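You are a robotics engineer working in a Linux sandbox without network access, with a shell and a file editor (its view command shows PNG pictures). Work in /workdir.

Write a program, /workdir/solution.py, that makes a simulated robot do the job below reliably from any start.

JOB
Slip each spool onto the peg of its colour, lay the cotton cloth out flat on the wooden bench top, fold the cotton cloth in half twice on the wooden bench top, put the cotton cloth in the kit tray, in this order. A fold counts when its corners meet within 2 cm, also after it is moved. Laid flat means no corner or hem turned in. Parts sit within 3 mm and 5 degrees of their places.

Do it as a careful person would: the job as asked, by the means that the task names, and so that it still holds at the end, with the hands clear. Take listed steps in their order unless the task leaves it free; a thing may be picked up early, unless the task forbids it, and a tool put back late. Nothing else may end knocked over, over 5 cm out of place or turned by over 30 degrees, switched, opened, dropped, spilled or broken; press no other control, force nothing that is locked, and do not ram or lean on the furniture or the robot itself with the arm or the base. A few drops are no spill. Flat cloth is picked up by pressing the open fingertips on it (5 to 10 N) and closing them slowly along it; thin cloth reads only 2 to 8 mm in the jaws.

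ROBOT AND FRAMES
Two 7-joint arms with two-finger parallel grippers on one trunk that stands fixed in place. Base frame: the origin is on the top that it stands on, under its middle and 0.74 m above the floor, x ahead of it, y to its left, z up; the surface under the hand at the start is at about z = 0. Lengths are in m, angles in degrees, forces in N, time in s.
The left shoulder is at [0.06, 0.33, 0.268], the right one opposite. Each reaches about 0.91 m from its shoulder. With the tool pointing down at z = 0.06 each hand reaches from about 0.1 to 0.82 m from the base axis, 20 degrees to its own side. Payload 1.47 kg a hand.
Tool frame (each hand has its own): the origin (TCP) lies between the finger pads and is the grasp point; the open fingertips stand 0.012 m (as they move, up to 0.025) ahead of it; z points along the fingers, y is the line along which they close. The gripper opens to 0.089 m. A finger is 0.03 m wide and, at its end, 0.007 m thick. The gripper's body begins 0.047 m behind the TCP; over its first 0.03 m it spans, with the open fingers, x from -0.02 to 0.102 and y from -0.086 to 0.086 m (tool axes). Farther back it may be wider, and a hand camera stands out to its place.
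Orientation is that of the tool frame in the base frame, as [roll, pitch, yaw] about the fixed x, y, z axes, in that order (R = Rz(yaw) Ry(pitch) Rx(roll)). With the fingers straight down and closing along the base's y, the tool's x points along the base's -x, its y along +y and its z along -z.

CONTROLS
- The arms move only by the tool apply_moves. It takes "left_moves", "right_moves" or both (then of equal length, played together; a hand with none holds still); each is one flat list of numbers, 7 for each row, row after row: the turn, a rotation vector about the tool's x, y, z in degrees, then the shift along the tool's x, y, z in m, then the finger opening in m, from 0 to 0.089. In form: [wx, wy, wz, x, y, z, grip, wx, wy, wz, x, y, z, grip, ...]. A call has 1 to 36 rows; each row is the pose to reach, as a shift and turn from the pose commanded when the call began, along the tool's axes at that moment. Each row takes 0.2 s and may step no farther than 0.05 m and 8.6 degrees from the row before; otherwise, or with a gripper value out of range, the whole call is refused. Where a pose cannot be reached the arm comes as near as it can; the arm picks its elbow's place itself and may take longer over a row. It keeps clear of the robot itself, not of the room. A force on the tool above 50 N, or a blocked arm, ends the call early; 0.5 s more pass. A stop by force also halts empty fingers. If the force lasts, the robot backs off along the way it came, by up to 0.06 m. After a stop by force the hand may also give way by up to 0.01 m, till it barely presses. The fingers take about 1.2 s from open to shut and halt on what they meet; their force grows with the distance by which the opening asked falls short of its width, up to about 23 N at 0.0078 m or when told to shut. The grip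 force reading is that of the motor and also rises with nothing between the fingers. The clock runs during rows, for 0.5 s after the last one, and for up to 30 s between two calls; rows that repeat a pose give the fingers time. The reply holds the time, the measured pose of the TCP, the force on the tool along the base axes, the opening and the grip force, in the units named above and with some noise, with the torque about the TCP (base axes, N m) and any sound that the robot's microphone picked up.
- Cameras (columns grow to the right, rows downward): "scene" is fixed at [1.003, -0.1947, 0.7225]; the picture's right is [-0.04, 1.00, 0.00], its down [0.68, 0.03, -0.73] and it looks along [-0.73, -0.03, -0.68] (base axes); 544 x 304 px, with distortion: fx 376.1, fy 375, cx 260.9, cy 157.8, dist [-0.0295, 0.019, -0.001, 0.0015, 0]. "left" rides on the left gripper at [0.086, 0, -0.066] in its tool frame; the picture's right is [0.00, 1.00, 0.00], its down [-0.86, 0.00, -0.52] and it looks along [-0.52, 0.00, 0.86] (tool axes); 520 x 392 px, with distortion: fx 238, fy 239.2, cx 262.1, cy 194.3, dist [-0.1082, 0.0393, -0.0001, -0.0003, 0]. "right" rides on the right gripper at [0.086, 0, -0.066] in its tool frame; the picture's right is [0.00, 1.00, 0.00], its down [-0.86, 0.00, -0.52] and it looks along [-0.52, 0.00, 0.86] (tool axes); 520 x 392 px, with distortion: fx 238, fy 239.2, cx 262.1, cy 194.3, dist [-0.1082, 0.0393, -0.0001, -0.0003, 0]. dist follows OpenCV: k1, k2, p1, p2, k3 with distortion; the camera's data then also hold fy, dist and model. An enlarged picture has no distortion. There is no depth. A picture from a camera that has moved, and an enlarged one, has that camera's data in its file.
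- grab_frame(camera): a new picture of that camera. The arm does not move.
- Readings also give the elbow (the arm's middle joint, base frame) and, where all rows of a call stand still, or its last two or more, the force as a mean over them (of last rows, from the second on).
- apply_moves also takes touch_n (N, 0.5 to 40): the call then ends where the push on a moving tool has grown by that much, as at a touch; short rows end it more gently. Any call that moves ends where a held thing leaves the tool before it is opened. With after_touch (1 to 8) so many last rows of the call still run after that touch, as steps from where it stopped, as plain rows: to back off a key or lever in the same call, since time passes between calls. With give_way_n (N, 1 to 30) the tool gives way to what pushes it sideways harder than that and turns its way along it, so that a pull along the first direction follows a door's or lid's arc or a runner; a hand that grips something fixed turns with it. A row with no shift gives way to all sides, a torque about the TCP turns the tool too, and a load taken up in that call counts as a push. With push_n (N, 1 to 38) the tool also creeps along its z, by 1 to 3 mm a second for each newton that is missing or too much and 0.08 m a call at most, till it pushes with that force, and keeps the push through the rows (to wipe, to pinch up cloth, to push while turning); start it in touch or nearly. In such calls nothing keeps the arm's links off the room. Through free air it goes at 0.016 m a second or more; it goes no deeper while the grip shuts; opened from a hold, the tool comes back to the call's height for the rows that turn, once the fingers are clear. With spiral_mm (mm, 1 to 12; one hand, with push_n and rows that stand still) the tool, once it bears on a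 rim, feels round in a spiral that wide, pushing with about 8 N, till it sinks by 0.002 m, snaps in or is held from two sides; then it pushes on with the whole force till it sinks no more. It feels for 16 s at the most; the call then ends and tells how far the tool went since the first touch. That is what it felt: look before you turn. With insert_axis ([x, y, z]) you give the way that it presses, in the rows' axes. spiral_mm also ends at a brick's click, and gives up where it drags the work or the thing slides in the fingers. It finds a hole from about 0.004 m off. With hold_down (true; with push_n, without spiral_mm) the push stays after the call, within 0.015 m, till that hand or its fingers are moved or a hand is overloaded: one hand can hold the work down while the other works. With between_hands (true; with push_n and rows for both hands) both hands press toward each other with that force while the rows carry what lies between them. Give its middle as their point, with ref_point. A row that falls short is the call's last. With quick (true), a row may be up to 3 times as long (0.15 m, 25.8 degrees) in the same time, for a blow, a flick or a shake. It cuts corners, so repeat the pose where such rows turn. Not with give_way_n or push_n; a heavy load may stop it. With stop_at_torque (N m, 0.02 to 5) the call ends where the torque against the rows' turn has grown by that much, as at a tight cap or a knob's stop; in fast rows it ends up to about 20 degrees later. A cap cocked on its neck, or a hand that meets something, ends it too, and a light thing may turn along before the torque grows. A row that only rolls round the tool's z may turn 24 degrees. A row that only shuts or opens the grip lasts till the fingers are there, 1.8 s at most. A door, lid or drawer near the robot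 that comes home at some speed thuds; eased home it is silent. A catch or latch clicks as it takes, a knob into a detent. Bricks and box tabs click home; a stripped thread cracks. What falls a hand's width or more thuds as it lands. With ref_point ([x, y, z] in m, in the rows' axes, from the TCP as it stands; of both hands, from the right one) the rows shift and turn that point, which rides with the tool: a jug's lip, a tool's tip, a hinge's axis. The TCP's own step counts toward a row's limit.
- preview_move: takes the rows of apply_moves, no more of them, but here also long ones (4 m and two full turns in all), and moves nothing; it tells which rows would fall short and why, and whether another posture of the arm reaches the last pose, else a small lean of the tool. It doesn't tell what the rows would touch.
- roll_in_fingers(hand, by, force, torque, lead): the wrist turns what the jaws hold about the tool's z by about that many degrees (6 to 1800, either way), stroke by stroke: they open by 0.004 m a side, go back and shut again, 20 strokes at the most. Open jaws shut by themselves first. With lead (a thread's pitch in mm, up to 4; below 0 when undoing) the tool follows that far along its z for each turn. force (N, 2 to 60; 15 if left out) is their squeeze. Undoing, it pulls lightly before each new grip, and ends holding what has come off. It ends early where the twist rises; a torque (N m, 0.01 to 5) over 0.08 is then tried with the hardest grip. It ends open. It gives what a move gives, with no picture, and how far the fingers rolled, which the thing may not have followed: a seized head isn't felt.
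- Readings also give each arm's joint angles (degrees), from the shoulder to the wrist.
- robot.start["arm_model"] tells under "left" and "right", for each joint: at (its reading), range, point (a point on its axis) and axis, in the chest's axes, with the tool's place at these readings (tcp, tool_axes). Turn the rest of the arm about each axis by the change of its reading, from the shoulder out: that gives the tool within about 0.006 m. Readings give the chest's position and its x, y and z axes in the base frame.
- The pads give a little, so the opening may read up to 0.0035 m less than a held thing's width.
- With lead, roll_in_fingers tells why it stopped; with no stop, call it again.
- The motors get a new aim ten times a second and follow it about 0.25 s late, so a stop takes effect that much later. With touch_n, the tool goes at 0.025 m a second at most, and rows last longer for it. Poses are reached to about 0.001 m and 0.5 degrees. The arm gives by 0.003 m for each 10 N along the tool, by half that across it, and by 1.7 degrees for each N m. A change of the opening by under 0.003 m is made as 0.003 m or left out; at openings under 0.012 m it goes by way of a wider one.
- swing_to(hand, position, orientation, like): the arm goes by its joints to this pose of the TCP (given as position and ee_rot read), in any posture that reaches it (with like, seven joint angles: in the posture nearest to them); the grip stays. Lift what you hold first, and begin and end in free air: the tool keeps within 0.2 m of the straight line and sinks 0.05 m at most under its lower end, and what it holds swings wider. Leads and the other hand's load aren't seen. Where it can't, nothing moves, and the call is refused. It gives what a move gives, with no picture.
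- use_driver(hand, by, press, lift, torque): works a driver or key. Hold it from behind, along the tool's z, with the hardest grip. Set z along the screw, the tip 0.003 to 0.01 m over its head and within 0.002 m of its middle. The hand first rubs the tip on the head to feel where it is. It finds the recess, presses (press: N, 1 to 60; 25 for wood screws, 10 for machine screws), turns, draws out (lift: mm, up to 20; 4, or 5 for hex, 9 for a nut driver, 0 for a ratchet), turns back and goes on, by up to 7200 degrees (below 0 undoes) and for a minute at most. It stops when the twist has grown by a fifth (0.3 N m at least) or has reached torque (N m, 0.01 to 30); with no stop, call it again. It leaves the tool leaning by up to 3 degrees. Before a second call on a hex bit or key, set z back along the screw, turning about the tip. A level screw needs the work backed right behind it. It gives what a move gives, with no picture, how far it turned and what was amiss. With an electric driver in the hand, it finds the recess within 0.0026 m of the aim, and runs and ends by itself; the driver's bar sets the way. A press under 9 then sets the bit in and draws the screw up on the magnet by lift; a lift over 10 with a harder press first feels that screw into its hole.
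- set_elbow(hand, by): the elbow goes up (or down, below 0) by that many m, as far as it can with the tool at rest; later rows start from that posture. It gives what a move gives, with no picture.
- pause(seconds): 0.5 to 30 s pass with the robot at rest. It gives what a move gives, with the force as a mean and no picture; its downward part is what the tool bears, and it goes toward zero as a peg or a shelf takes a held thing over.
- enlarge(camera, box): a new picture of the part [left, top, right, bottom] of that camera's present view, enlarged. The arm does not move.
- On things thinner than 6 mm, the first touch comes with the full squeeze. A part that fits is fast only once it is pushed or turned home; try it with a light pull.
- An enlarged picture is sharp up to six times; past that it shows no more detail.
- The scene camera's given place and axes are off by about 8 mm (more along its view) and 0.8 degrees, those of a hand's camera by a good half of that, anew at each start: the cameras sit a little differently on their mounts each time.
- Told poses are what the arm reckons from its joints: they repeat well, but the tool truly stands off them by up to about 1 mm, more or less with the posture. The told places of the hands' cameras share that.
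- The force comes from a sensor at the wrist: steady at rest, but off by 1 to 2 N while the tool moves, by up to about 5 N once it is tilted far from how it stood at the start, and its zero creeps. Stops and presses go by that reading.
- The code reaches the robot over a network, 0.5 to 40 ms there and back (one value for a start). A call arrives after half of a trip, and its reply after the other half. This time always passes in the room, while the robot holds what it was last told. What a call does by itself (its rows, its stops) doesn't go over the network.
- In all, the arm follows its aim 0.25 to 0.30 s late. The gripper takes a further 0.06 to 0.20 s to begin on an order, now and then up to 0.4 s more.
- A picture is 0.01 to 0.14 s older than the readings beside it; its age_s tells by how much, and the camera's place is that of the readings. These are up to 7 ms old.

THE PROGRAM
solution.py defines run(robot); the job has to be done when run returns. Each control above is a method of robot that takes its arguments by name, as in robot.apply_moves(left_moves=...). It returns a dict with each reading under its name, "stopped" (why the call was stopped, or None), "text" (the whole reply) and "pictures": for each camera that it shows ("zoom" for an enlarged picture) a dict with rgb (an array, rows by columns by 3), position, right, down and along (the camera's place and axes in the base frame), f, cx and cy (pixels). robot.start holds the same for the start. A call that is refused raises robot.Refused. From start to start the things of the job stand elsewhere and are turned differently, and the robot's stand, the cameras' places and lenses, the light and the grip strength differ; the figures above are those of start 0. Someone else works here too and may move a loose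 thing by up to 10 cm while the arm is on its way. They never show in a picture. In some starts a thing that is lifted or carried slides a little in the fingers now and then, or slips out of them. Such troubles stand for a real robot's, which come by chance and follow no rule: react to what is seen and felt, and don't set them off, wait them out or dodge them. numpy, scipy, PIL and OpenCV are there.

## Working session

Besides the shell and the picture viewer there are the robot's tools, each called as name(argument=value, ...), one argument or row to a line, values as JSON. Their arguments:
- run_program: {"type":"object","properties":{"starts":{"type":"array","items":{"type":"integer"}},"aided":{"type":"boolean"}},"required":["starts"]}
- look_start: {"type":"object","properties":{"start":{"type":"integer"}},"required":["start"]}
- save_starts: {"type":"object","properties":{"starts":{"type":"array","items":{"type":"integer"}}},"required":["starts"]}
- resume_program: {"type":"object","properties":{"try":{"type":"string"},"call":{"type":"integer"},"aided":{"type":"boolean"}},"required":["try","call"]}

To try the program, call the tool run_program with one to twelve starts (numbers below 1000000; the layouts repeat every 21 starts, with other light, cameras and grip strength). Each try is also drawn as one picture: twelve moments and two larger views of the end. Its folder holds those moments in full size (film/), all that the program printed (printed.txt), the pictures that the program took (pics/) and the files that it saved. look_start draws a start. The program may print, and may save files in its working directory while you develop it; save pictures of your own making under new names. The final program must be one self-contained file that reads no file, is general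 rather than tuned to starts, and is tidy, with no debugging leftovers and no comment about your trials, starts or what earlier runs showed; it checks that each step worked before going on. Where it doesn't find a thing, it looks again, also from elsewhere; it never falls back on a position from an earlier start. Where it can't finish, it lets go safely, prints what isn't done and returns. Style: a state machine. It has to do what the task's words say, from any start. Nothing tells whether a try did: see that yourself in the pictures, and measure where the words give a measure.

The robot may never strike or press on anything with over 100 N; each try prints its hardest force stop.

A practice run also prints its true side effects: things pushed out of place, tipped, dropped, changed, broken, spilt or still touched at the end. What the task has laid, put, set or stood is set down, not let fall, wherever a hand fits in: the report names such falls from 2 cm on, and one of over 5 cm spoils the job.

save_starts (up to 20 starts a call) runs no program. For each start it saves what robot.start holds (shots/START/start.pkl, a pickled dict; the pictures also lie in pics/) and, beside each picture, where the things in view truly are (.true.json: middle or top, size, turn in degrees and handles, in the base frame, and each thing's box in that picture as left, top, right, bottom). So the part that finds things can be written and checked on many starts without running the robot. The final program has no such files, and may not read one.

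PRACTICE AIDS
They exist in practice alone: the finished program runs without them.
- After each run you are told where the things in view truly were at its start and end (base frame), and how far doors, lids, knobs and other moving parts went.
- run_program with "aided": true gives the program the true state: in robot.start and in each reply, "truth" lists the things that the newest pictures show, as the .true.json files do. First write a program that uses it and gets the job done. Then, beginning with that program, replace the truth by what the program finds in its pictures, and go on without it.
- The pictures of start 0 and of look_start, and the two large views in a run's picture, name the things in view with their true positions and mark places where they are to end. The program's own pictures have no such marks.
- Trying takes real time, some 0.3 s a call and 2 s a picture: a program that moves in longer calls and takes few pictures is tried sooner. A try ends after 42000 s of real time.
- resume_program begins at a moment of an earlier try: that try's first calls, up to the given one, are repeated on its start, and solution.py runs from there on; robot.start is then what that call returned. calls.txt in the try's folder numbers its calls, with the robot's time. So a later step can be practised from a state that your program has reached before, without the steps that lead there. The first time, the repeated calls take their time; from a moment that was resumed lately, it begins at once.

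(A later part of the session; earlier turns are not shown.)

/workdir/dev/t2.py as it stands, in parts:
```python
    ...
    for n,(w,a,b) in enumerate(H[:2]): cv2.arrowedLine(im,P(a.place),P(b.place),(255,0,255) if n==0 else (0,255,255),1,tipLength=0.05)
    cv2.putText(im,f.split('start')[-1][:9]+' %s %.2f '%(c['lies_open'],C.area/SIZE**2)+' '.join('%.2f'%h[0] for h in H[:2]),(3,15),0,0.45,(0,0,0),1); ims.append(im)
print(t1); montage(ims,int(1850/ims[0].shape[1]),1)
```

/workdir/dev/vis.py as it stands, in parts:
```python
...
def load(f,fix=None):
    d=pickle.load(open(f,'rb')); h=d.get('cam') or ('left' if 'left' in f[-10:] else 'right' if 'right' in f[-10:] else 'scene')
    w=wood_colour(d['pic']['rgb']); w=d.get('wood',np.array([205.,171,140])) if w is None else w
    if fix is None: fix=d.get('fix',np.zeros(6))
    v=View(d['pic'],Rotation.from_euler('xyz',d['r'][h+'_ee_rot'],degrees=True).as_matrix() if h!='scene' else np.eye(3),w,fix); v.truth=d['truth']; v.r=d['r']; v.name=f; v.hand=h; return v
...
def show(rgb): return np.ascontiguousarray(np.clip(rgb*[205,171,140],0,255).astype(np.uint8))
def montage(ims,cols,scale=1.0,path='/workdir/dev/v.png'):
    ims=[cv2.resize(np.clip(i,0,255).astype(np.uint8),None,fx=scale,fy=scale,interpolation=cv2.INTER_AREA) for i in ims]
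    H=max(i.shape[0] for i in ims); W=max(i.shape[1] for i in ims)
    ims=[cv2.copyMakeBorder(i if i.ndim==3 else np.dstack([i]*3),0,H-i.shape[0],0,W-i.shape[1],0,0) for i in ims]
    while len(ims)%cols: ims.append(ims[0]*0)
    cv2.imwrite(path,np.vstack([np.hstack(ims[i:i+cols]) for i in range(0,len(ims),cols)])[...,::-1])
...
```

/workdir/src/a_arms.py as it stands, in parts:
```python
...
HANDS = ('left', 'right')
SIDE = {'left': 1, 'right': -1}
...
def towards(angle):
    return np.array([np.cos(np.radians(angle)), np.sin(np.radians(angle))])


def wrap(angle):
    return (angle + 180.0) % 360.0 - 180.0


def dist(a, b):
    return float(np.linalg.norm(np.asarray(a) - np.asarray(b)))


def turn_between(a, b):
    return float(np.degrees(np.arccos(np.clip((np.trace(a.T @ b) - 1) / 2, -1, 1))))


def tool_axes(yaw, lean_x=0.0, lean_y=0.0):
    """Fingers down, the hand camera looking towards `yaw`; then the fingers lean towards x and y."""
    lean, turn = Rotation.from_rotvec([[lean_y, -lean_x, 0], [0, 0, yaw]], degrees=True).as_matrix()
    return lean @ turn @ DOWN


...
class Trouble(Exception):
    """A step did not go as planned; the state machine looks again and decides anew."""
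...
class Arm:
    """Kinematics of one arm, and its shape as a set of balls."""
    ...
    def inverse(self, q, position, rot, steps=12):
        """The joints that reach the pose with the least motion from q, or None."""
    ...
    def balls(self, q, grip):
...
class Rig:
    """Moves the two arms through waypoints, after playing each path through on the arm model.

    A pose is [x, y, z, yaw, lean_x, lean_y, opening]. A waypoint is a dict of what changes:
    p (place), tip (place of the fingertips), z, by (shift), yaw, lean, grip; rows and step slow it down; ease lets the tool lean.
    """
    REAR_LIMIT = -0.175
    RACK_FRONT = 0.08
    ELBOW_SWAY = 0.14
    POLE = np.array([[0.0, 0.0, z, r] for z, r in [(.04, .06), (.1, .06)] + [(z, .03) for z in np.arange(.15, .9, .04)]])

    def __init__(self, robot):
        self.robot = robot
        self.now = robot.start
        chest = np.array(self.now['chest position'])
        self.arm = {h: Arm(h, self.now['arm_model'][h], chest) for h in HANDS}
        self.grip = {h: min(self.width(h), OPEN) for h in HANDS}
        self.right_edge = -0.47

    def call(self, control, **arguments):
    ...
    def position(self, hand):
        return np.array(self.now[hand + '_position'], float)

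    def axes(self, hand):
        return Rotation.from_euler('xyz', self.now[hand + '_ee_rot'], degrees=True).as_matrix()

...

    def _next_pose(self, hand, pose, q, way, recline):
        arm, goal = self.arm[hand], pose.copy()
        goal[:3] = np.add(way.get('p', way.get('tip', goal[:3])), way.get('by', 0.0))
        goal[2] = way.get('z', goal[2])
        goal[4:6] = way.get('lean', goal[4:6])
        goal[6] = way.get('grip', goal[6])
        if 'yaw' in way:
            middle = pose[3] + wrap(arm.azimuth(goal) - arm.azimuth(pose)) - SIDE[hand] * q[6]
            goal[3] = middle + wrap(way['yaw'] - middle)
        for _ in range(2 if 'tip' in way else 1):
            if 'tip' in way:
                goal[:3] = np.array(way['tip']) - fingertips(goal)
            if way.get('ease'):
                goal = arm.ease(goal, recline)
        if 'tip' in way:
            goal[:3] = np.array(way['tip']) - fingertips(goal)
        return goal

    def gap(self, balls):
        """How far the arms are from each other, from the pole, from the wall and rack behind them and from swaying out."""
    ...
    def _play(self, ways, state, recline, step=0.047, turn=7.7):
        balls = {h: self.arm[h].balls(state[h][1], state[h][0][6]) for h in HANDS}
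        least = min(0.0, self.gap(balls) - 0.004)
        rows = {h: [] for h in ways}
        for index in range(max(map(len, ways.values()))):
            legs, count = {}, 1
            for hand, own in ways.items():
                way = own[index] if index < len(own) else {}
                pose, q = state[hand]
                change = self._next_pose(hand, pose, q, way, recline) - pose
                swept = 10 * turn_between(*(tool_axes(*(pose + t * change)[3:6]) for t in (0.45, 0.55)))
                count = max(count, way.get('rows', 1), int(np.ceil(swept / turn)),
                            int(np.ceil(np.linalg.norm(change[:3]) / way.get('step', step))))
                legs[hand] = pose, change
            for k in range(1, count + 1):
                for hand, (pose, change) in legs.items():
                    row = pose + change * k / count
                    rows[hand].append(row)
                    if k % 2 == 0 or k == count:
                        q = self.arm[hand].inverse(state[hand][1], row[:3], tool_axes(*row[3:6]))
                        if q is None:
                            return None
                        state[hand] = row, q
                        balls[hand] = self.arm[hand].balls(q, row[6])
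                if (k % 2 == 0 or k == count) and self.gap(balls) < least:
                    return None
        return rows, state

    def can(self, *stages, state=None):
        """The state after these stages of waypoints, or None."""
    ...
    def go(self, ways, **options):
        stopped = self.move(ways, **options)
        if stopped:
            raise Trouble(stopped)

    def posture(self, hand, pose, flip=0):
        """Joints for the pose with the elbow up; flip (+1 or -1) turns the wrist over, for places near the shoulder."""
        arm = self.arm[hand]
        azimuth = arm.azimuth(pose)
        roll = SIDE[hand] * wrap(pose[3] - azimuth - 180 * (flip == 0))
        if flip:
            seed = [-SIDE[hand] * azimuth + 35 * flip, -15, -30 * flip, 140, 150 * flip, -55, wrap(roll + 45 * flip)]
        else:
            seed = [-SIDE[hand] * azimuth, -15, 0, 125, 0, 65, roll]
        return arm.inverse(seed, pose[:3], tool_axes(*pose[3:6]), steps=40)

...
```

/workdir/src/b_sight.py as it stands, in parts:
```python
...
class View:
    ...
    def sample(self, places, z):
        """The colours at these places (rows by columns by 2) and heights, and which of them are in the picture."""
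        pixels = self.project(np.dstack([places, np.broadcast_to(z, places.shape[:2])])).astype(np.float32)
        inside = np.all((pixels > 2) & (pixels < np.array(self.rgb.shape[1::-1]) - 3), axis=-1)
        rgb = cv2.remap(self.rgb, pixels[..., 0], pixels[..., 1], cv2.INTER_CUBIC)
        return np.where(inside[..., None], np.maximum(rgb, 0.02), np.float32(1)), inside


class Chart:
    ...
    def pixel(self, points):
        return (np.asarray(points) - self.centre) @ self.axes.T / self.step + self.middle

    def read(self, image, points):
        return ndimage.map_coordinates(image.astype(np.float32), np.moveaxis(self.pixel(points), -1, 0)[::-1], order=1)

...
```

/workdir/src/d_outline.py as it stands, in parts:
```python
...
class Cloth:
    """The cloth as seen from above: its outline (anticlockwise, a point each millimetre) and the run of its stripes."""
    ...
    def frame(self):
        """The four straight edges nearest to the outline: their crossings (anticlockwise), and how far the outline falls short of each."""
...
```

View /workdir/dev/v.png

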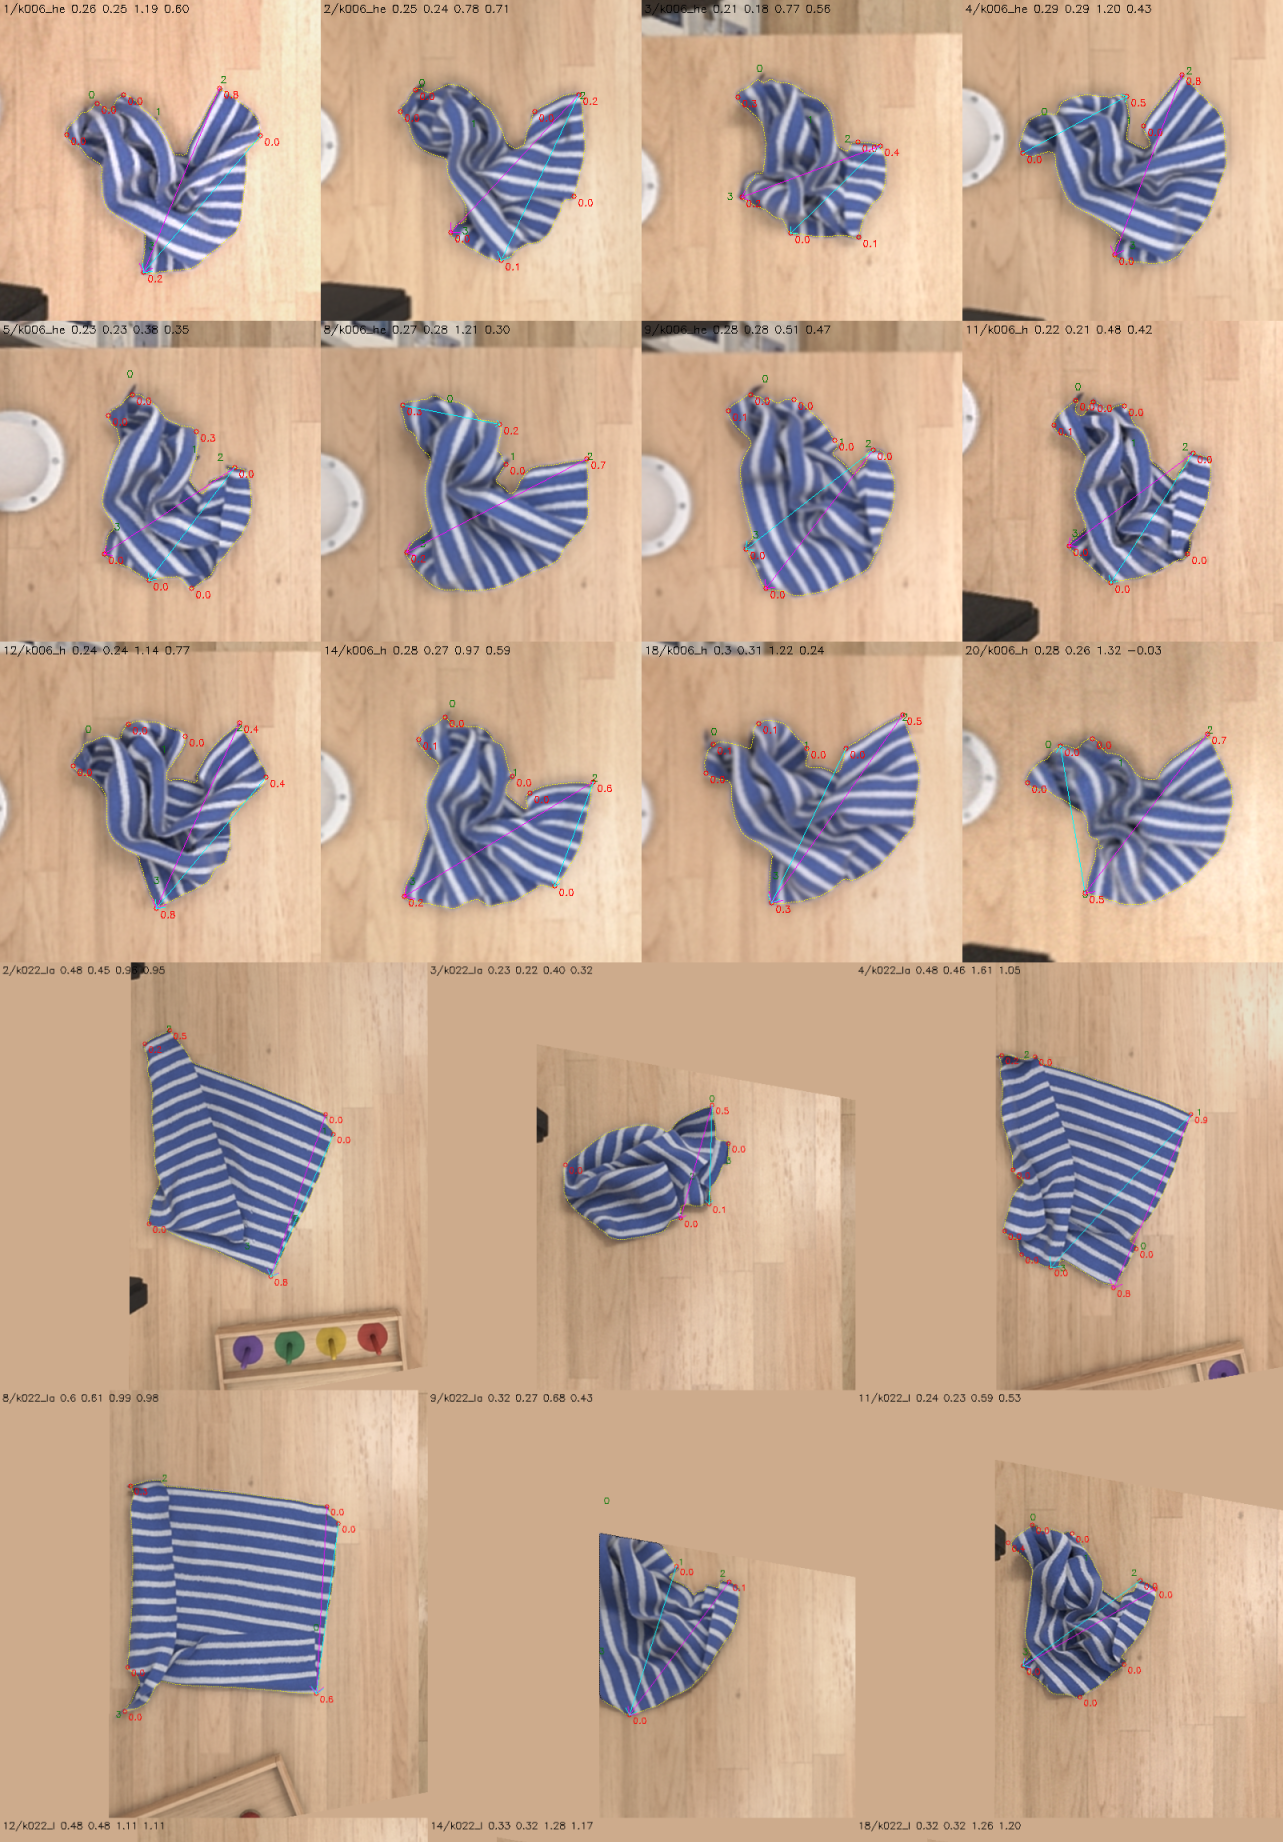

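```bash
cd /workdir/dev && cat > t3.py <<'E'
from vis import *
R=[]
for f in sorted(glob.glob('/workdir/runs/01[2-4]*/k*_laid*zright.pkl')+glob.glob('/workdir/runs/01[2-4]*/k*_flat*zright.pkl')):
    v=load(f); c=[x for x in v.truth if 'cloth' in x['name']][0]
    C=Cloth(v,np.array(c['centre'][:2]),0.24); F=C.frame()
    if F is None: continue
    L=np.linalg.norm(F[0]-np.roll(F[0],1,0),axis=1); im=show(v.sample(C.chart.points,0.003)[0])
    cv2.polylines(im,[C.chart.pixel(F[0]).round().astype(int)],True,(255,0,0),1)
    cv2.putText(im,'%.2f/%.2f '%(c['lies_open'],C.area/SIZE**2)+str((F[1]*1000).round().astype(int))+(' cut' if C.cut.any() else ''),(3,22),0,0.8,(0,0,0),2)
    cv2.putText(im,str((L*1000).round().astype(int)),(3,470),0,0.8,(0,0,0),2)
    R.append((c['lies_open'],im))
R.sort(key=lambda r:-r[0]); print(len(R)); montage([r[1] for r in R[:64:2]],8,0.48)
E
python3 t3.py
```

```text
76
```

View /workdir/dev/v.png

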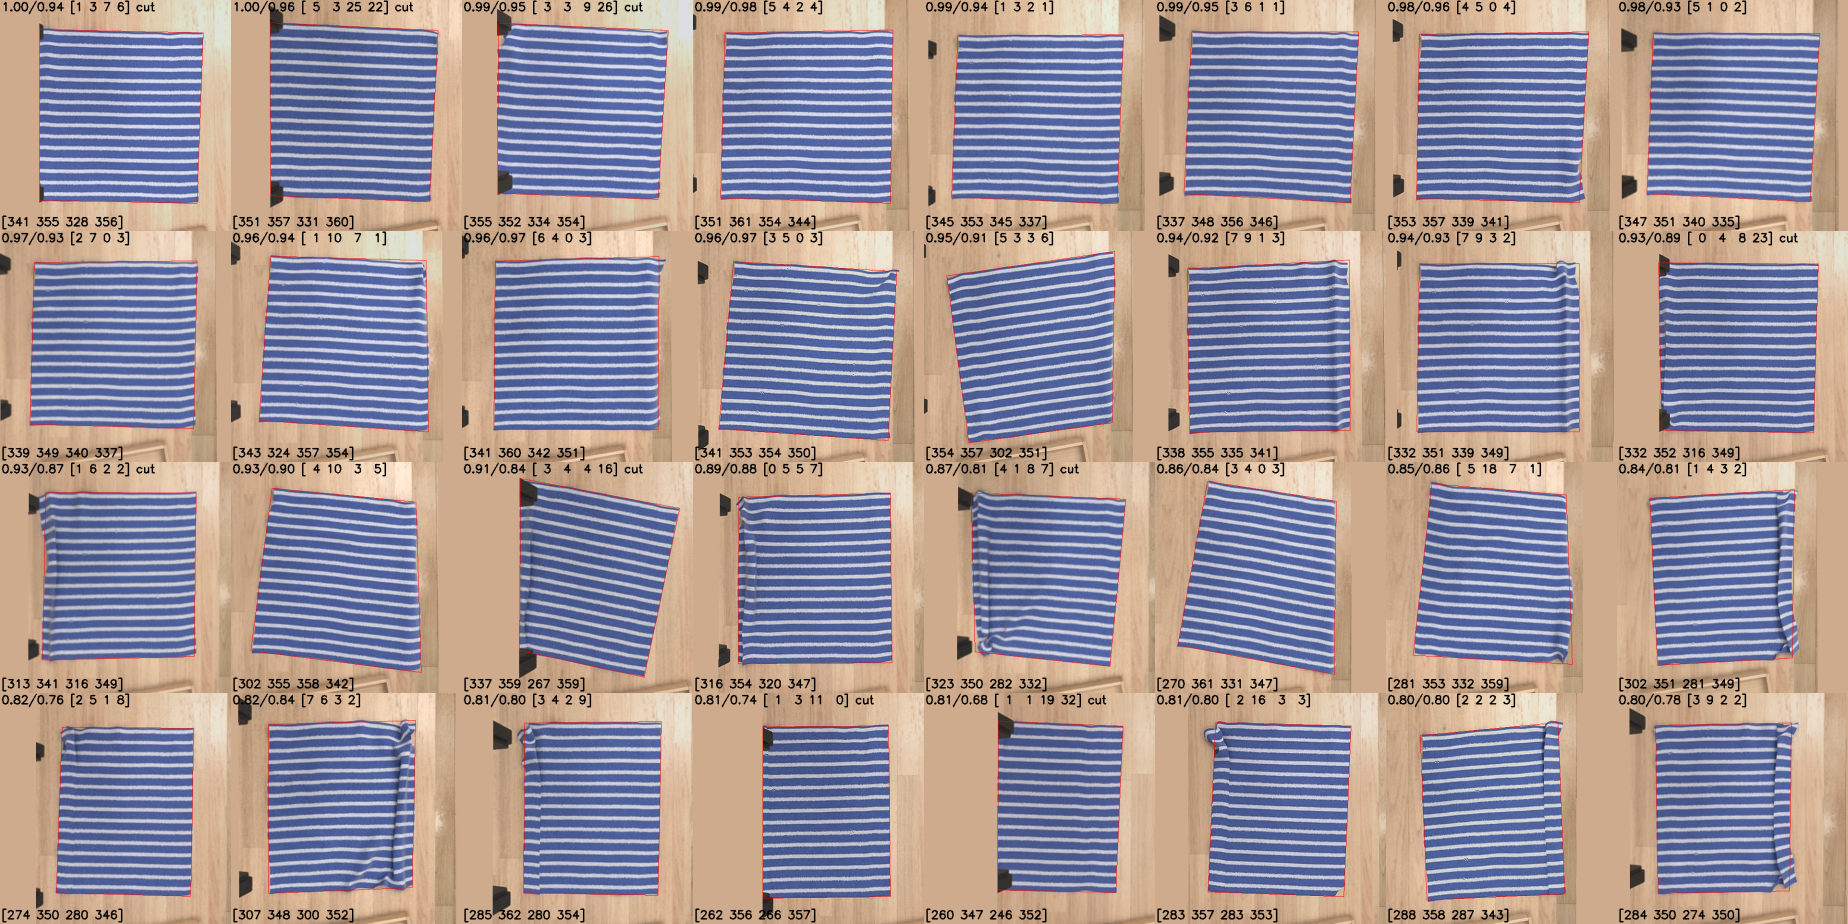

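```bash
cd /workdir && cp src/a_arms.py dev/a_arms_old.txt && python3 - <<'E'
s=open('src/a_arms.py').read()
s=s.replace("""        if 'yaw' in way:
            middle = pose[3] + wrap(arm.azimuth(goal) - arm.azimuth(pose)) - SIDE[hand] * q[6]
            goal[3] = middle + wrap(way['yaw'] - middle)
""","""        goal[3] += wrap(way.get('yaw', goal[3]) - goal[3])
""").replace("def _next_pose(self, hand, pose, q, way, recline):","def _next_pose(self, hand, pose, way, recline):").replace("""                pose, q = state[hand]
                change = self._next_pose(hand, pose, q, way, recline) - pose""","""                pose = state[hand][0]
                change = self._next_pose(hand, pose, way, recline) - pose""")
s=s[:s.index("    def posture(self")]+'''    def posture(self, hand, pose):
        """Joints for the pose with the elbow up, or None."""
        azimuth = self.arm[hand].azimuth(pose)
        seed = [-SIDE[hand] * azimuth, -15, 0, 125, 0, 65, SIDE[hand] * wrap(pose[3] - azimuth - 180)]
        return self.arm[hand].inverse(seed, pose[:3], tool_axes(*pose[3:6]), steps=25)

    def gap_in(self, state):
        return self.gap({h: self.arm[h].balls(q, pose[6]) for h, (pose, q) in state.items()})

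    def stance(self, ways):
        """The state with the hands at these waypoints and the elbows up, or None if that is not safe."""
        for recline in (29, 21, 12) if any(way.get('ease') for way in ways.values()) else (29,):
            state = self.state()
            for hand, way in ways.items():
                pose = self._next_pose(hand, state[hand][0], {'lean': (0, 0), **way}, recline)
                state[hand] = pose, self.posture(hand, pose)
            if all(q is not None for _, q in state.values()) and self.gap_in(state) >= 0:
                return state
        return None

    def _can_swing(self, order, goal):
        state = self.state()
        least = min(0.0, self.gap_in(state) - 0.004)
        for hand in order:
            first, (pose, last) = state[hand][1], goal[hand]
            for share in np.linspace(0.1, 1, 10):
                state[hand] = pose, first + share * (last - first)
                if self.gap_in(state) < least:
                    return False
        return True

    def swing(self, hand, pose, q):
        orientation = Rotation.from_matrix(tool_axes(*pose[3:6])).as_euler('xyz', degrees=True)
        reply = self.call('swing_to', hand=hand, position=pose[:3].tolist(), orientation=orientation.tolist(), like=q.tolist())
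        if reply['stopped']:
            raise Trouble(reply['stopped'])

    def rise(self, hands, z):
        for hand in hands:
            if self.position(hand)[2] < z - 0.01:
                inward = -0.04 * towards(self.arm[hand].azimuth(self.position(hand)))
                ways = [dict(z=z, ease=True), dict(z=z, lean=(0, 0), ease=True)] + [dict(z=z, by=[*(k * inward), 0], ease=True) for k in (1, -1)]
                self.go({hand: next((way for way in ways if self.can({hand: way})), ways[0])})

    def reach(self, ways):
        """Takes empty hands through free air to these waypoints, and leaves their elbows up."""
        goal = self.stance(ways)
        if goal is None:
            raise Trouble('out of reach')
        direct = {h: dict(p=goal[h][0][:3], yaw=goal[h][0][3], lean=goal[h][0][4:6], grip=goal[h][0][6]) for h in ways}
        after = self.can(direct)
        astray = [h for h in ways if after is None or np.abs(after[h][1] - goal[h][1]).max() > 14]
        if astray:
            high = self.stance({h: dict(way, z=max(way['p'][2], self.SWING_HEIGHT), ease=True) for h, way in direct.items()}) or goal
            over = {h: dict(way, p=high[h][0][:3], lean=high[h][0][4:6]) for h, way in direct.items()}
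            if after and self.can(over):
                self.go(over)
            else:
                self.rise(ways, self.SWING_HEIGHT)
                astray = list(ways)
            order = next((order for order in itertools.permutations(astray) if self._can_swing(order, high)), None)
            if order is None:
                raise Trouble('no safe swing')
            for hand in order:
                self.swing(hand, *high[hand])
        if any(dist(self.position(h), way['p']) > 0.003 or abs(self.grip[h] - way['grip']) > 0.002
               or turn_between(self.axes(h), tool_axes(way['yaw'], *way['lean'])) > 2 for h, way in direct.items()):
            self.go(direct)
'''
s=s.replace("    ELBOW_SWAY = 0.14\n","    ELBOW_SWAY = 0.14\n    SWING_HEIGHT = 0.16\n")
open('src/a_arms.py','w').write(s)
E
cat > dev/t4.py <<'E'
from vis import *
class R:
    start=pickle.load(open('/workdir/shots/1/start.pkl','rb'))
g=Rig(R); g.right_edge=-0.5
def arms_gap(st):
    b={h:g.arm[h].balls(q,p[6]) for h,(p,q) in st.items()}; Rr=Arm.RADII; D=np.linalg.norm(b['left'][:,None]-b['right'],axis=2)-Rr[:,None]-Rr
    return D[:14].min(),D[:,:14].min(),D[14:,14:].min()
for c in ([0.40,-0.05],[0.42,-0.15],[0.35,-0.15],[0.40,-0.28]):
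  for sp in ((3,11),(11,3)):
    out=[]
    for phi in range(0,181,15):
        d=towards(phi); st={}
        for h,s in zip(HANDS,sp):
            pose=np.array([*(c+SIDE[h]*d*0.0565),0.025,phi+180*(h=='left'),*(-SIDE[h]*s*d),0.089]); st[h]=pose,g.posture(h,pose)
        out.append('  -- ' if any(q is None for _,q in st.values()) else '%3d/%d'%(1000*min(arms_gap(st)[:2]),1000*arms_gap(st)[2]))
    print(c,sp,*out)
print(g.arm['left'].low,g.arm['left'].high)
E
cd dev; python3 t4.py
```

```text
[0.4, -0.05] (3, 11)  20/16  37/16  55/16  73/16  73/16  73/16  72/16  73/16  57/16   --   28/16  16/16   6/16
[0.4, -0.05] (11, 3)  15/16  27/16  41/16  56/16  73/16  73/16  73/16  72/16  73/16  60/16  42/16  25/16  11/16
[0.42, -0.15] (3, 11)  28/16  45/16  64/16  73/16  73/16  73/16  71/16  56/16  41/16  28/16  16/16   6/16   0/16
[0.42, -0.15] (11, 3)  23/16  37/16   --   69/16  73/16  73/16  73/16  73/16  61/16  43/16  26/16  12/16   1/16
[0.35, -0.15] (3, 11)  33/16  51/16   --   73/16  73/16  73/16  73/16  57/16   --   29/16  17/16   8/16   0/16
[0.35, -0.15] (11, 3)  26/16  40/16   --   72/16  73/16  73/16  73/16  73/16   --   47/16  30/16  15/16   3/16
[0.4, -0.28] (3, 11)   --   58/16  73/16  73/16  73/16  64/16  48/16  35/16   --   12/16   3/16  -2/16  -5/16
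[0.4, -0.28] (11, 3)   --    --   69/16  73/16  73/16  73/16  72/16  54/16   --   21/16   8/16  -1/16  -6/16
[-175. -116. -175.   -3. -175.  -95. -175.] [175. 118. 175. 181. 175. 178. 175.]
```

```bash
cd /workdir; ls; ls src dev; wc -l src/*.py; cat src/a_arms.py
```

```text
dev
pics
runs
shots
solution.py
src
start0
dev:
a_arms_old.txt
b_sight_old.txt
dry.py
e1.py
e10.py
e11.py
e12.py
e13.py
e14.py
e15.py
e16.py
e17.py
e18.py
e19.py
e2.py
e20.py
e3.py
e4.py
e5.py
e6.py
e7.py
e8.py
e9.py
fake.py
geo.py
hang.py
hang1.py
hooks.py
kin.py
lay.py
lib0.py
lib12.py
m1.png
m2.png
mont.py
notch.py
off.py
offs.py
sheet.py
spr.py
t1.py
t2.py
t3.py
t4.py
t_cal.py
tags.py
v1.png
vis.py
world.py
x.py

src:
a_arms.py
b_sight.py
c_kit.py
d_outline.py
  375 src/a_arms.py
  215 src/b_sight.py
  104 src/c_kit.py
  118 src/d_outline.py
  812 total
"""Spools onto their pegs; cloth laid flat, folded twice and put in the kit tray."""
import collections
import copy
import itertools

import cv2
import numpy as np
from scipy import ndimage, optimize
from scipy.spatial.transform import Rotation

HANDS = ('left', 'right')
SIDE = {'left': 1, 'right': -1}
OTHER = {'left': 'right', 'right': 'left'}
OPEN = 0.089
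DOWN = np.diag([-1.0, 1.0, -1.0])


# ---------------------------------------------------------------- small geometry

def unit(v):
    v = np.asarray(v, float)
    return v / max(np.linalg.norm(v), 1e-12)


def perp(v):
    return np.array([-v[1], v[0]])


def bearing(v):
    return float(np.degrees(np.arctan2(v[1], v[0])))


def towards(angle):
    return np.array([np.cos(np.radians(angle)), np.sin(np.radians(angle))])


def wrap(angle):
    return (angle + 180.0) % 360.0 - 180.0


def dist(a, b):
    return float(np.linalg.norm(np.asarray(a) - np.asarray(b)))


def turn_between(a, b):
    return float(np.degrees(np.arccos(np.clip((np.trace(a.T @ b) - 1) / 2, -1, 1))))


def tool_axes(yaw, lean_x=0.0, lean_y=0.0):
    """Fingers down, the hand camera looking towards `yaw`; then the fingers lean towards x and y."""
    lean, turn = Rotation.from_rotvec([[lean_y, -lean_x, 0], [0, 0, yaw]], degrees=True).as_matrix()
    return lean @ turn @ DOWN


def fingertips(pose):
    """From the TCP to the middle between the fingertips, at the height of their lowest edge."""
    rot = tool_axes(*pose[3:6])
    ahead = 0.0245 - 0.0125 * np.clip((pose[6] - 0.035) / 0.054, 0, 1) ** 1.6
    return ahead * rot[:, 2] - [0, 0, 0.012 * abs(rot[2, 0]) + (pose[6] / 2 + 0.006) * abs(rot[2, 1])]


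class Trouble(Exception):
    """A step did not go as planned; the state machine looks again and decides anew."""


# ---------------------------------------------------------------- the arms

class Arm:
    """Kinematics of one arm, and its shape as a set of balls."""
    RADII = np.array([.065, .065, .07, .055, .055, .055, .065, .06, .05, .05, .05, .055, .05, .06,
                      .048, .028, .04, .04, .036, .036, .034, .025, .022, .028, .028, .018, .018])
    HAND = slice(14, None)

    def __init__(self, hand, model, chest):
        self.hand = hand
        self.at = np.array(model['at'])
        self.low, self.high = np.array(model['range']).T
        self.axis = np.array([unit(a) for a in model['axis']])
        self.point = np.array(model['point']) + chest
        self.tcp = np.array(model['tcp']) + chest
        self.tool = Rotation.from_matrix(np.array(model['tool_axes']).T).as_matrix()
        self.base = self.point[0, :2]

    def forward(self, q):
        turns = Rotation.from_rotvec(self.axis * (q - self.at)[:, None], degrees=True).as_matrix()
        rot, shift, points, axes = np.eye(3), np.zeros(3), [], []
        for turn, axis, point in zip(turns, self.axis, self.point):
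            points.append(rot @ point + shift)
            axes.append(rot @ axis)
            shift = shift + rot @ (point - turn @ point)
            rot = rot @ turn
        return np.array(points), np.array(axes), rot @ self.tcp + shift, rot @ self.tool

    def inverse(self, q, position, rot, steps=12):
        """The joints that reach the pose with the least motion from q, or None."""
        q = np.array(q, float)
        for _ in range(steps):
            points, axes, here, now = self.forward(q)
            error = np.r_[position - here, 0.3 * Rotation.from_matrix(rot @ now.T).as_rotvec()]
            if np.linalg.norm(error) < 5e-4:
                return q if np.all((q > self.low + 1) & (q < self.high - 1)) else None
            jac = np.vstack([np.cross(axes, position - points).T, 0.3 * axes.T])
            step = np.degrees(jac.T @ np.linalg.solve(jac @ jac.T + 1e-5 * np.eye(6), error))
            q += step * min(1.0, 20 / np.abs(step).max())
        return None

    def balls(self, q, grip):
        points, axes, tcp, rot = self.forward(q)
        shoulder, upper, elbow, wrist = points[0], points[2], points[3], points[4]
        bend = wrist + axes[4] * ((elbow - wrist) @ axes[4])
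        top = tcp + rot[:, 2] * ((wrist - tcp) @ rot[:, 2])
        links = [shoulder * [1, 1, 0.2], shoulder * [1, 1, 0.6], shoulder,
                 0.67 * shoulder + 0.33 * upper, 0.33 * shoulder + 0.67 * upper, upper, elbow, bend,
                 0.75 * bend + 0.25 * wrist, 0.5 * (bend + wrist), 0.25 * bend + 0.75 * wrist, wrist, top,
                 elbow + 0.09 * SIDE[self.hand] * axes[3]]
        half = grip / 2
        hand = np.array([[0, 0, -.19], [0, .04 * SIDE[self.hand], -.165], [0, .018, -.135], [0, -.018, -.135],
                         [0, .022, -.085], [0, -.022, -.085], [-.028, 0, -.11], [.093, 0, -.073], [.06, 0, -.1],
                         [0, half + .018, -.04], [0, -half - .018, -.04], [0, half, .005], [0, -half, .005]])
        return np.vstack([links, tcp + hand @ rot.T])

    def azimuth(self, position):
        return bearing(position[:2] - self.base)

    def ease(self, pose, recline):
        """Leans the tool so that the arm is not stretched out, nor its upper part reclined by more than this."""
        pose = pose.copy()
        for _ in range(30):
            along = tool_axes(*pose[3:6])[:, 2]
            top = pose[:3] - 0.247 * along - self.point[0]
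            out = unit(top[:2])
            wrist = np.array([np.linalg.norm(top[:2]), top[2]]) - 0.076 * unit([-along[2], along[:2] @ out])
            span = np.linalg.norm(wrist)
            opening = np.arccos(np.clip((span ** 2 - 0.0347) / (0.5954 * span), -1, 1))
            back = np.degrees(np.arctan2(wrist[1], wrist[0]) + opening) - 79.8
            if span > 0.632:
                pose[4:6] += 2 * out
            elif back > recline or span < 0.146:
                pose[4:6] -= 2 * out
            else:
                break
        return pose


class Rig:
    """Moves the two arms through waypoints, after playing each path through on the arm model.

    A pose is [x, y, z, yaw, lean_x, lean_y, opening]. A waypoint is a dict of what changes:
    p (place), tip (place of the fingertips), z, by (shift), yaw, lean, grip; rows and step slow it down; ease lets the tool lean.
    """
    REAR_LIMIT = -0.175
    RACK_FRONT = 0.08
    ELBOW_SWAY = 0.14
    SWING_HEIGHT = 0.16
    POLE = np.array([[0.0, 0.0, z, r] for z, r in [(.04, .06), (.1, .06)] + [(z, .03) for z in np.arange(.15, .9, .04)]])

    def __init__(self, robot):
        self.robot = robot
        self.now = robot.start
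        chest = np.array(self.now['chest position'])
        self.arm = {h: Arm(h, self.now['arm_model'][h], chest) for h in HANDS}
        self.grip = {h: min(self.width(h), OPEN) for h in HANDS}
        self.right_edge = -0.47

    def call(self, control, **arguments):
        try:
            reply = getattr(self.robot, control)(**arguments)
        except self.robot.Refused as refusal:
            raise Trouble(f'{control} was refused: {refusal}')
        if 'left_position' in reply:
            self.now = reply
        return reply

    def position(self, hand):
        return np.array(self.now[hand + '_position'], float)

    def axes(self, hand):
        return Rotation.from_euler('xyz', self.now[hand + '_ee_rot'], degrees=True).as_matrix()

    def joints(self, hand):
        return np.array(self.now[hand + '_joint angles'], float)

    def force(self, hand):
        return np.array(self.now[hand + '_force'], float)

    def width(self, hand):
        return self.now[hand + '_width']

    def squeeze(self, hand):
        return self.now[hand + '_gripper_force']

    def pose(self, hand):
        rot = self.axes(hand)
        lean = unit(rot[:2, 2]) * np.degrees(np.arccos(np.clip(-rot[2, 2], -1, 1)))
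        upright = DOWN @ tool_axes(0, *lean).T @ rot @ DOWN
        return np.array([*self.position(hand), bearing(upright[:, 0]), *lean, self.grip[hand]])

    def state(self):
        return {h: (self.pose(h), self.joints(h)) for h in HANDS}

    def _next_pose(self, hand, pose, way, recline):
        arm, goal = self.arm[hand], pose.copy()
        goal[:3] = np.add(way.get('p', way.get('tip', goal[:3])), way.get('by', 0.0))
        goal[2] = way.get('z', goal[2])
        goal[4:6] = way.get('lean', goal[4:6])
        goal[6] = way.get('grip', goal[6])
        goal[3] += wrap(way.get('yaw', goal[3]) - goal[3])
        for _ in range(2 if 'tip' in way else 1):
            if 'tip' in way:
                goal[:3] = np.array(way['tip']) - fingertips(goal)
            if way.get('ease'):
                goal = arm.ease(goal, recline)
        if 'tip' in way:
            goal[:3] = np.array(way['tip']) - fingertips(goal)
        return goal

    def gap(self, balls):
        """How far the arms are from each other, from the pole, from the wall and rack behind them and from swaying out."""
        radii = Arm.RADII
        gaps = [(np.linalg.norm(balls['left'][:, None] - balls['right'], axis=2) - radii[:, None] - radii).min()]
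        beside = np.maximum(balls['right'][:, :2] - [self.RACK_FRONT, self.right_edge - 0.015], 0)
        gaps.append((np.linalg.norm(beside, axis=1) - radii).min())
        for own in balls.values():
            gaps.append((own[:, 0] - radii).min() - self.REAR_LIMIT)
            gaps.append(self.ELBOW_SWAY - abs((own[5, :2] - own[2, :2]) @ perp(unit(own[11, :2] - own[2, :2]))))
            gaps.append((np.linalg.norm(own[:, None] - self.POLE[:, :3], axis=2) - radii[:, None] - self.POLE[:, 3]).min())
            gaps.append((np.linalg.norm(own[Arm.HAND, None] - own[:3], axis=2) - radii[Arm.HAND, None] - radii[:3]).min() + 0.015)
        return min(gaps)

    def plan(self, ways, state=None):
        """Rows for the hands and the state after them, or None if the path cannot be followed safely."""
        ways = {h: [w] if isinstance(w, dict) else w for h, w in ways.items()}
        eased = any(way.get('ease') for own in ways.values() for way in own)
        for recline in (29, 21, 12) if eased else (29,):
            planned = self._play(ways, dict(state or self.state()), recline)
            if planned:
                return planned
        return None

    def _play(self, ways, state, recline, step=0.047, turn=7.7):
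        balls = {h: self.arm[h].balls(state[h][1], state[h][0][6]) for h in HANDS}
        least = min(0.0, self.gap(balls) - 0.004)
        rows = {h: [] for h in ways}
        for index in range(max(map(len, ways.values()))):
            legs, count = {}, 1
            for hand, own in ways.items():
                way = own[index] if index < len(own) else {}
                pose = state[hand][0]
                change = self._next_pose(hand, pose, way, recline) - pose
                swept = 10 * turn_between(*(tool_axes(*(pose + t * change)[3:6]) for t in (0.45, 0.55)))
                count = max(count, way.get('rows', 1), int(np.ceil(swept / turn)),
                            int(np.ceil(np.linalg.norm(change[:3]) / way.get('step', step))))
                legs[hand] = pose, change
            for k in range(1, count + 1):
                for hand, (pose, change) in legs.items():
                    row = pose + change * k / count
                    rows[hand].append(row)
                    if k % 2 == 0 or k == count:
                        q = self.arm[hand].inverse(state[hand][1], row[:3], tool_axes(*row[3:6]))
                        if q is None:
                            return None
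                        state[hand] = row, q
                        balls[hand] = self.arm[hand].balls(q, row[6])
                if (k % 2 == 0 or k == count) and self.gap(balls) < least:
                    return None
        return rows, state

    def can(self, *stages, state=None):
        """The state after these stages of waypoints, or None."""
        for ways in stages:
            planned = self.plan(ways, state)
            if planned is None:
                return None
            state = planned[1]
        return state

    def move(self, ways, **options):
        """Follows the waypoints. Returns why the motion was stopped, or None."""
        planned = self.plan(ways)
        if planned is None:
            raise Trouble('no safe path')
        rows = planned[0]
        for first in range(0, len(next(iter(rows.values()))), 36):
            moves = {}
            for hand, own in rows.items():
                rot, here, flat = self.axes(hand), self.position(hand), []
                for row in own[first:first + 36]:
                    flat += [*Rotation.from_matrix(rot.T @ tool_axes(*row[3:6])).as_rotvec(degrees=True),
                             *(rot.T @ (row[:3] - here)), np.clip(row[6], 0, OPEN)]
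                moves[hand + '_moves'] = [round(float(x), 5) for x in flat]
            stopped = self.call('apply_moves', **moves, **options)['stopped']
            for hand in rows:
                asked = moves[hand + '_moves'][-1]
                self.grip[hand] = min(self.width(hand), OPEN) if stopped and asked > 0.01 else asked
            if stopped:
                return stopped
            if 'push_n' not in options:
                for hand, own in rows.items():
                    if dist(self.position(hand), own[first:first + 36][-1][:3]) > 0.015:
                        return 'the arm fell short'
        return None

    def go(self, ways, **options):
        stopped = self.move(ways, **options)
        if stopped:
            raise Trouble(stopped)

    def posture(self, hand, pose):
        """Joints for the pose with the elbow up, or None."""
        azimuth = self.arm[hand].azimuth(pose)
        seed = [-SIDE[hand] * azimuth, -15, 0, 125, 0, 65, SIDE[hand] * wrap(pose[3] - azimuth - 180)]
        return self.arm[hand].inverse(seed, pose[:3], tool_axes(*pose[3:6]), steps=25)

    def gap_in(self, state):
        return self.gap({h: self.arm[h].balls(q, pose[6]) for h, (pose, q) in state.items()})

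    def stance(self, ways):
        """The state with the hands at these waypoints and the elbows up, or None if that is not safe."""
        for recline in (29, 21, 12) if any(way.get('ease') for way in ways.values()) else (29,):
            state = self.state()
            for hand, way in ways.items():
                pose = self._next_pose(hand, state[hand][0], {'lean': (0, 0), **way}, recline)
                state[hand] = pose, self.posture(hand, pose)
            if all(q is not None for _, q in state.values()) and self.gap_in(state) >= 0:
                return state
        return None

    def _can_swing(self, order, goal):
        state = self.state()
        least = min(0.0, self.gap_in(state) - 0.004)
        for hand in order:
            first, (pose, last) = state[hand][1], goal[hand]
            for share in np.linspace(0.1, 1, 10):
                state[hand] = pose, first + share * (last - first)
                if self.gap_in(state) < least:
                    return False
        return True

    def swing(self, hand, pose, q):
        orientation = Rotation.from_matrix(tool_axes(*pose[3:6])).as_euler('xyz', degrees=True)
        reply = self.call('swing_to', hand=hand, position=pose[:3].tolist(), orientation=orientation.tolist(), like=q.tolist())
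        if reply['stopped']:
            raise Trouble(reply['stopped'])

    def rise(self, hands, z):
        for hand in hands:
            if self.position(hand)[2] < z - 0.01:
                inward = -0.04 * towards(self.arm[hand].azimuth(self.position(hand)))
                ways = [dict(z=z, ease=True), dict(z=z, lean=(0, 0), ease=True)] + [dict(z=z, by=[*(k * inward), 0], ease=True) for k in (1, -1)]
                self.go({hand: next((way for way in ways if self.can({hand: way})), ways[0])})

    def reach(self, ways):
        """Takes empty hands through free air to these waypoints, and leaves their elbows up."""
        goal = self.stance(ways)
        if goal is None:
            raise Trouble('out of reach')
        direct = {h: dict(p=goal[h][0][:3], yaw=goal[h][0][3], lean=goal[h][0][4:6], grip=goal[h][0][6]) for h in ways}
        after = self.can(direct)
        astray = [h for h in ways if after is None or np.abs(after[h][1] - goal[h][1]).max() > 14]
        if astray:
            high = self.stance({h: dict(way, z=max(way['p'][2], self.SWING_HEIGHT), ease=True) for h, way in direct.items()}) or goal
            over = {h: dict(way, p=high[h][0][:3], lean=high[h][0][4:6]) for h, way in direct.items()}
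            if after and self.can(over):
                self.go(over)
            else:
                self.rise(ways, self.SWING_HEIGHT)
                astray = list(ways)
            order = next((order for order in itertools.permutations(astray) if self._can_swing(order, high)), None)
            if order is None:
                raise Trouble('no safe swing')
            for hand in order:
                self.swing(hand, *high[hand])
        if any(dist(self.position(h), way['p']) > 0.003 or abs(self.grip[h] - way['grip']) > 0.002
               or turn_between(self.axes(h), tool_axes(way['yaw'], *way['lean'])) > 2 for h, way in direct.items()):
            self.go(direct)
```

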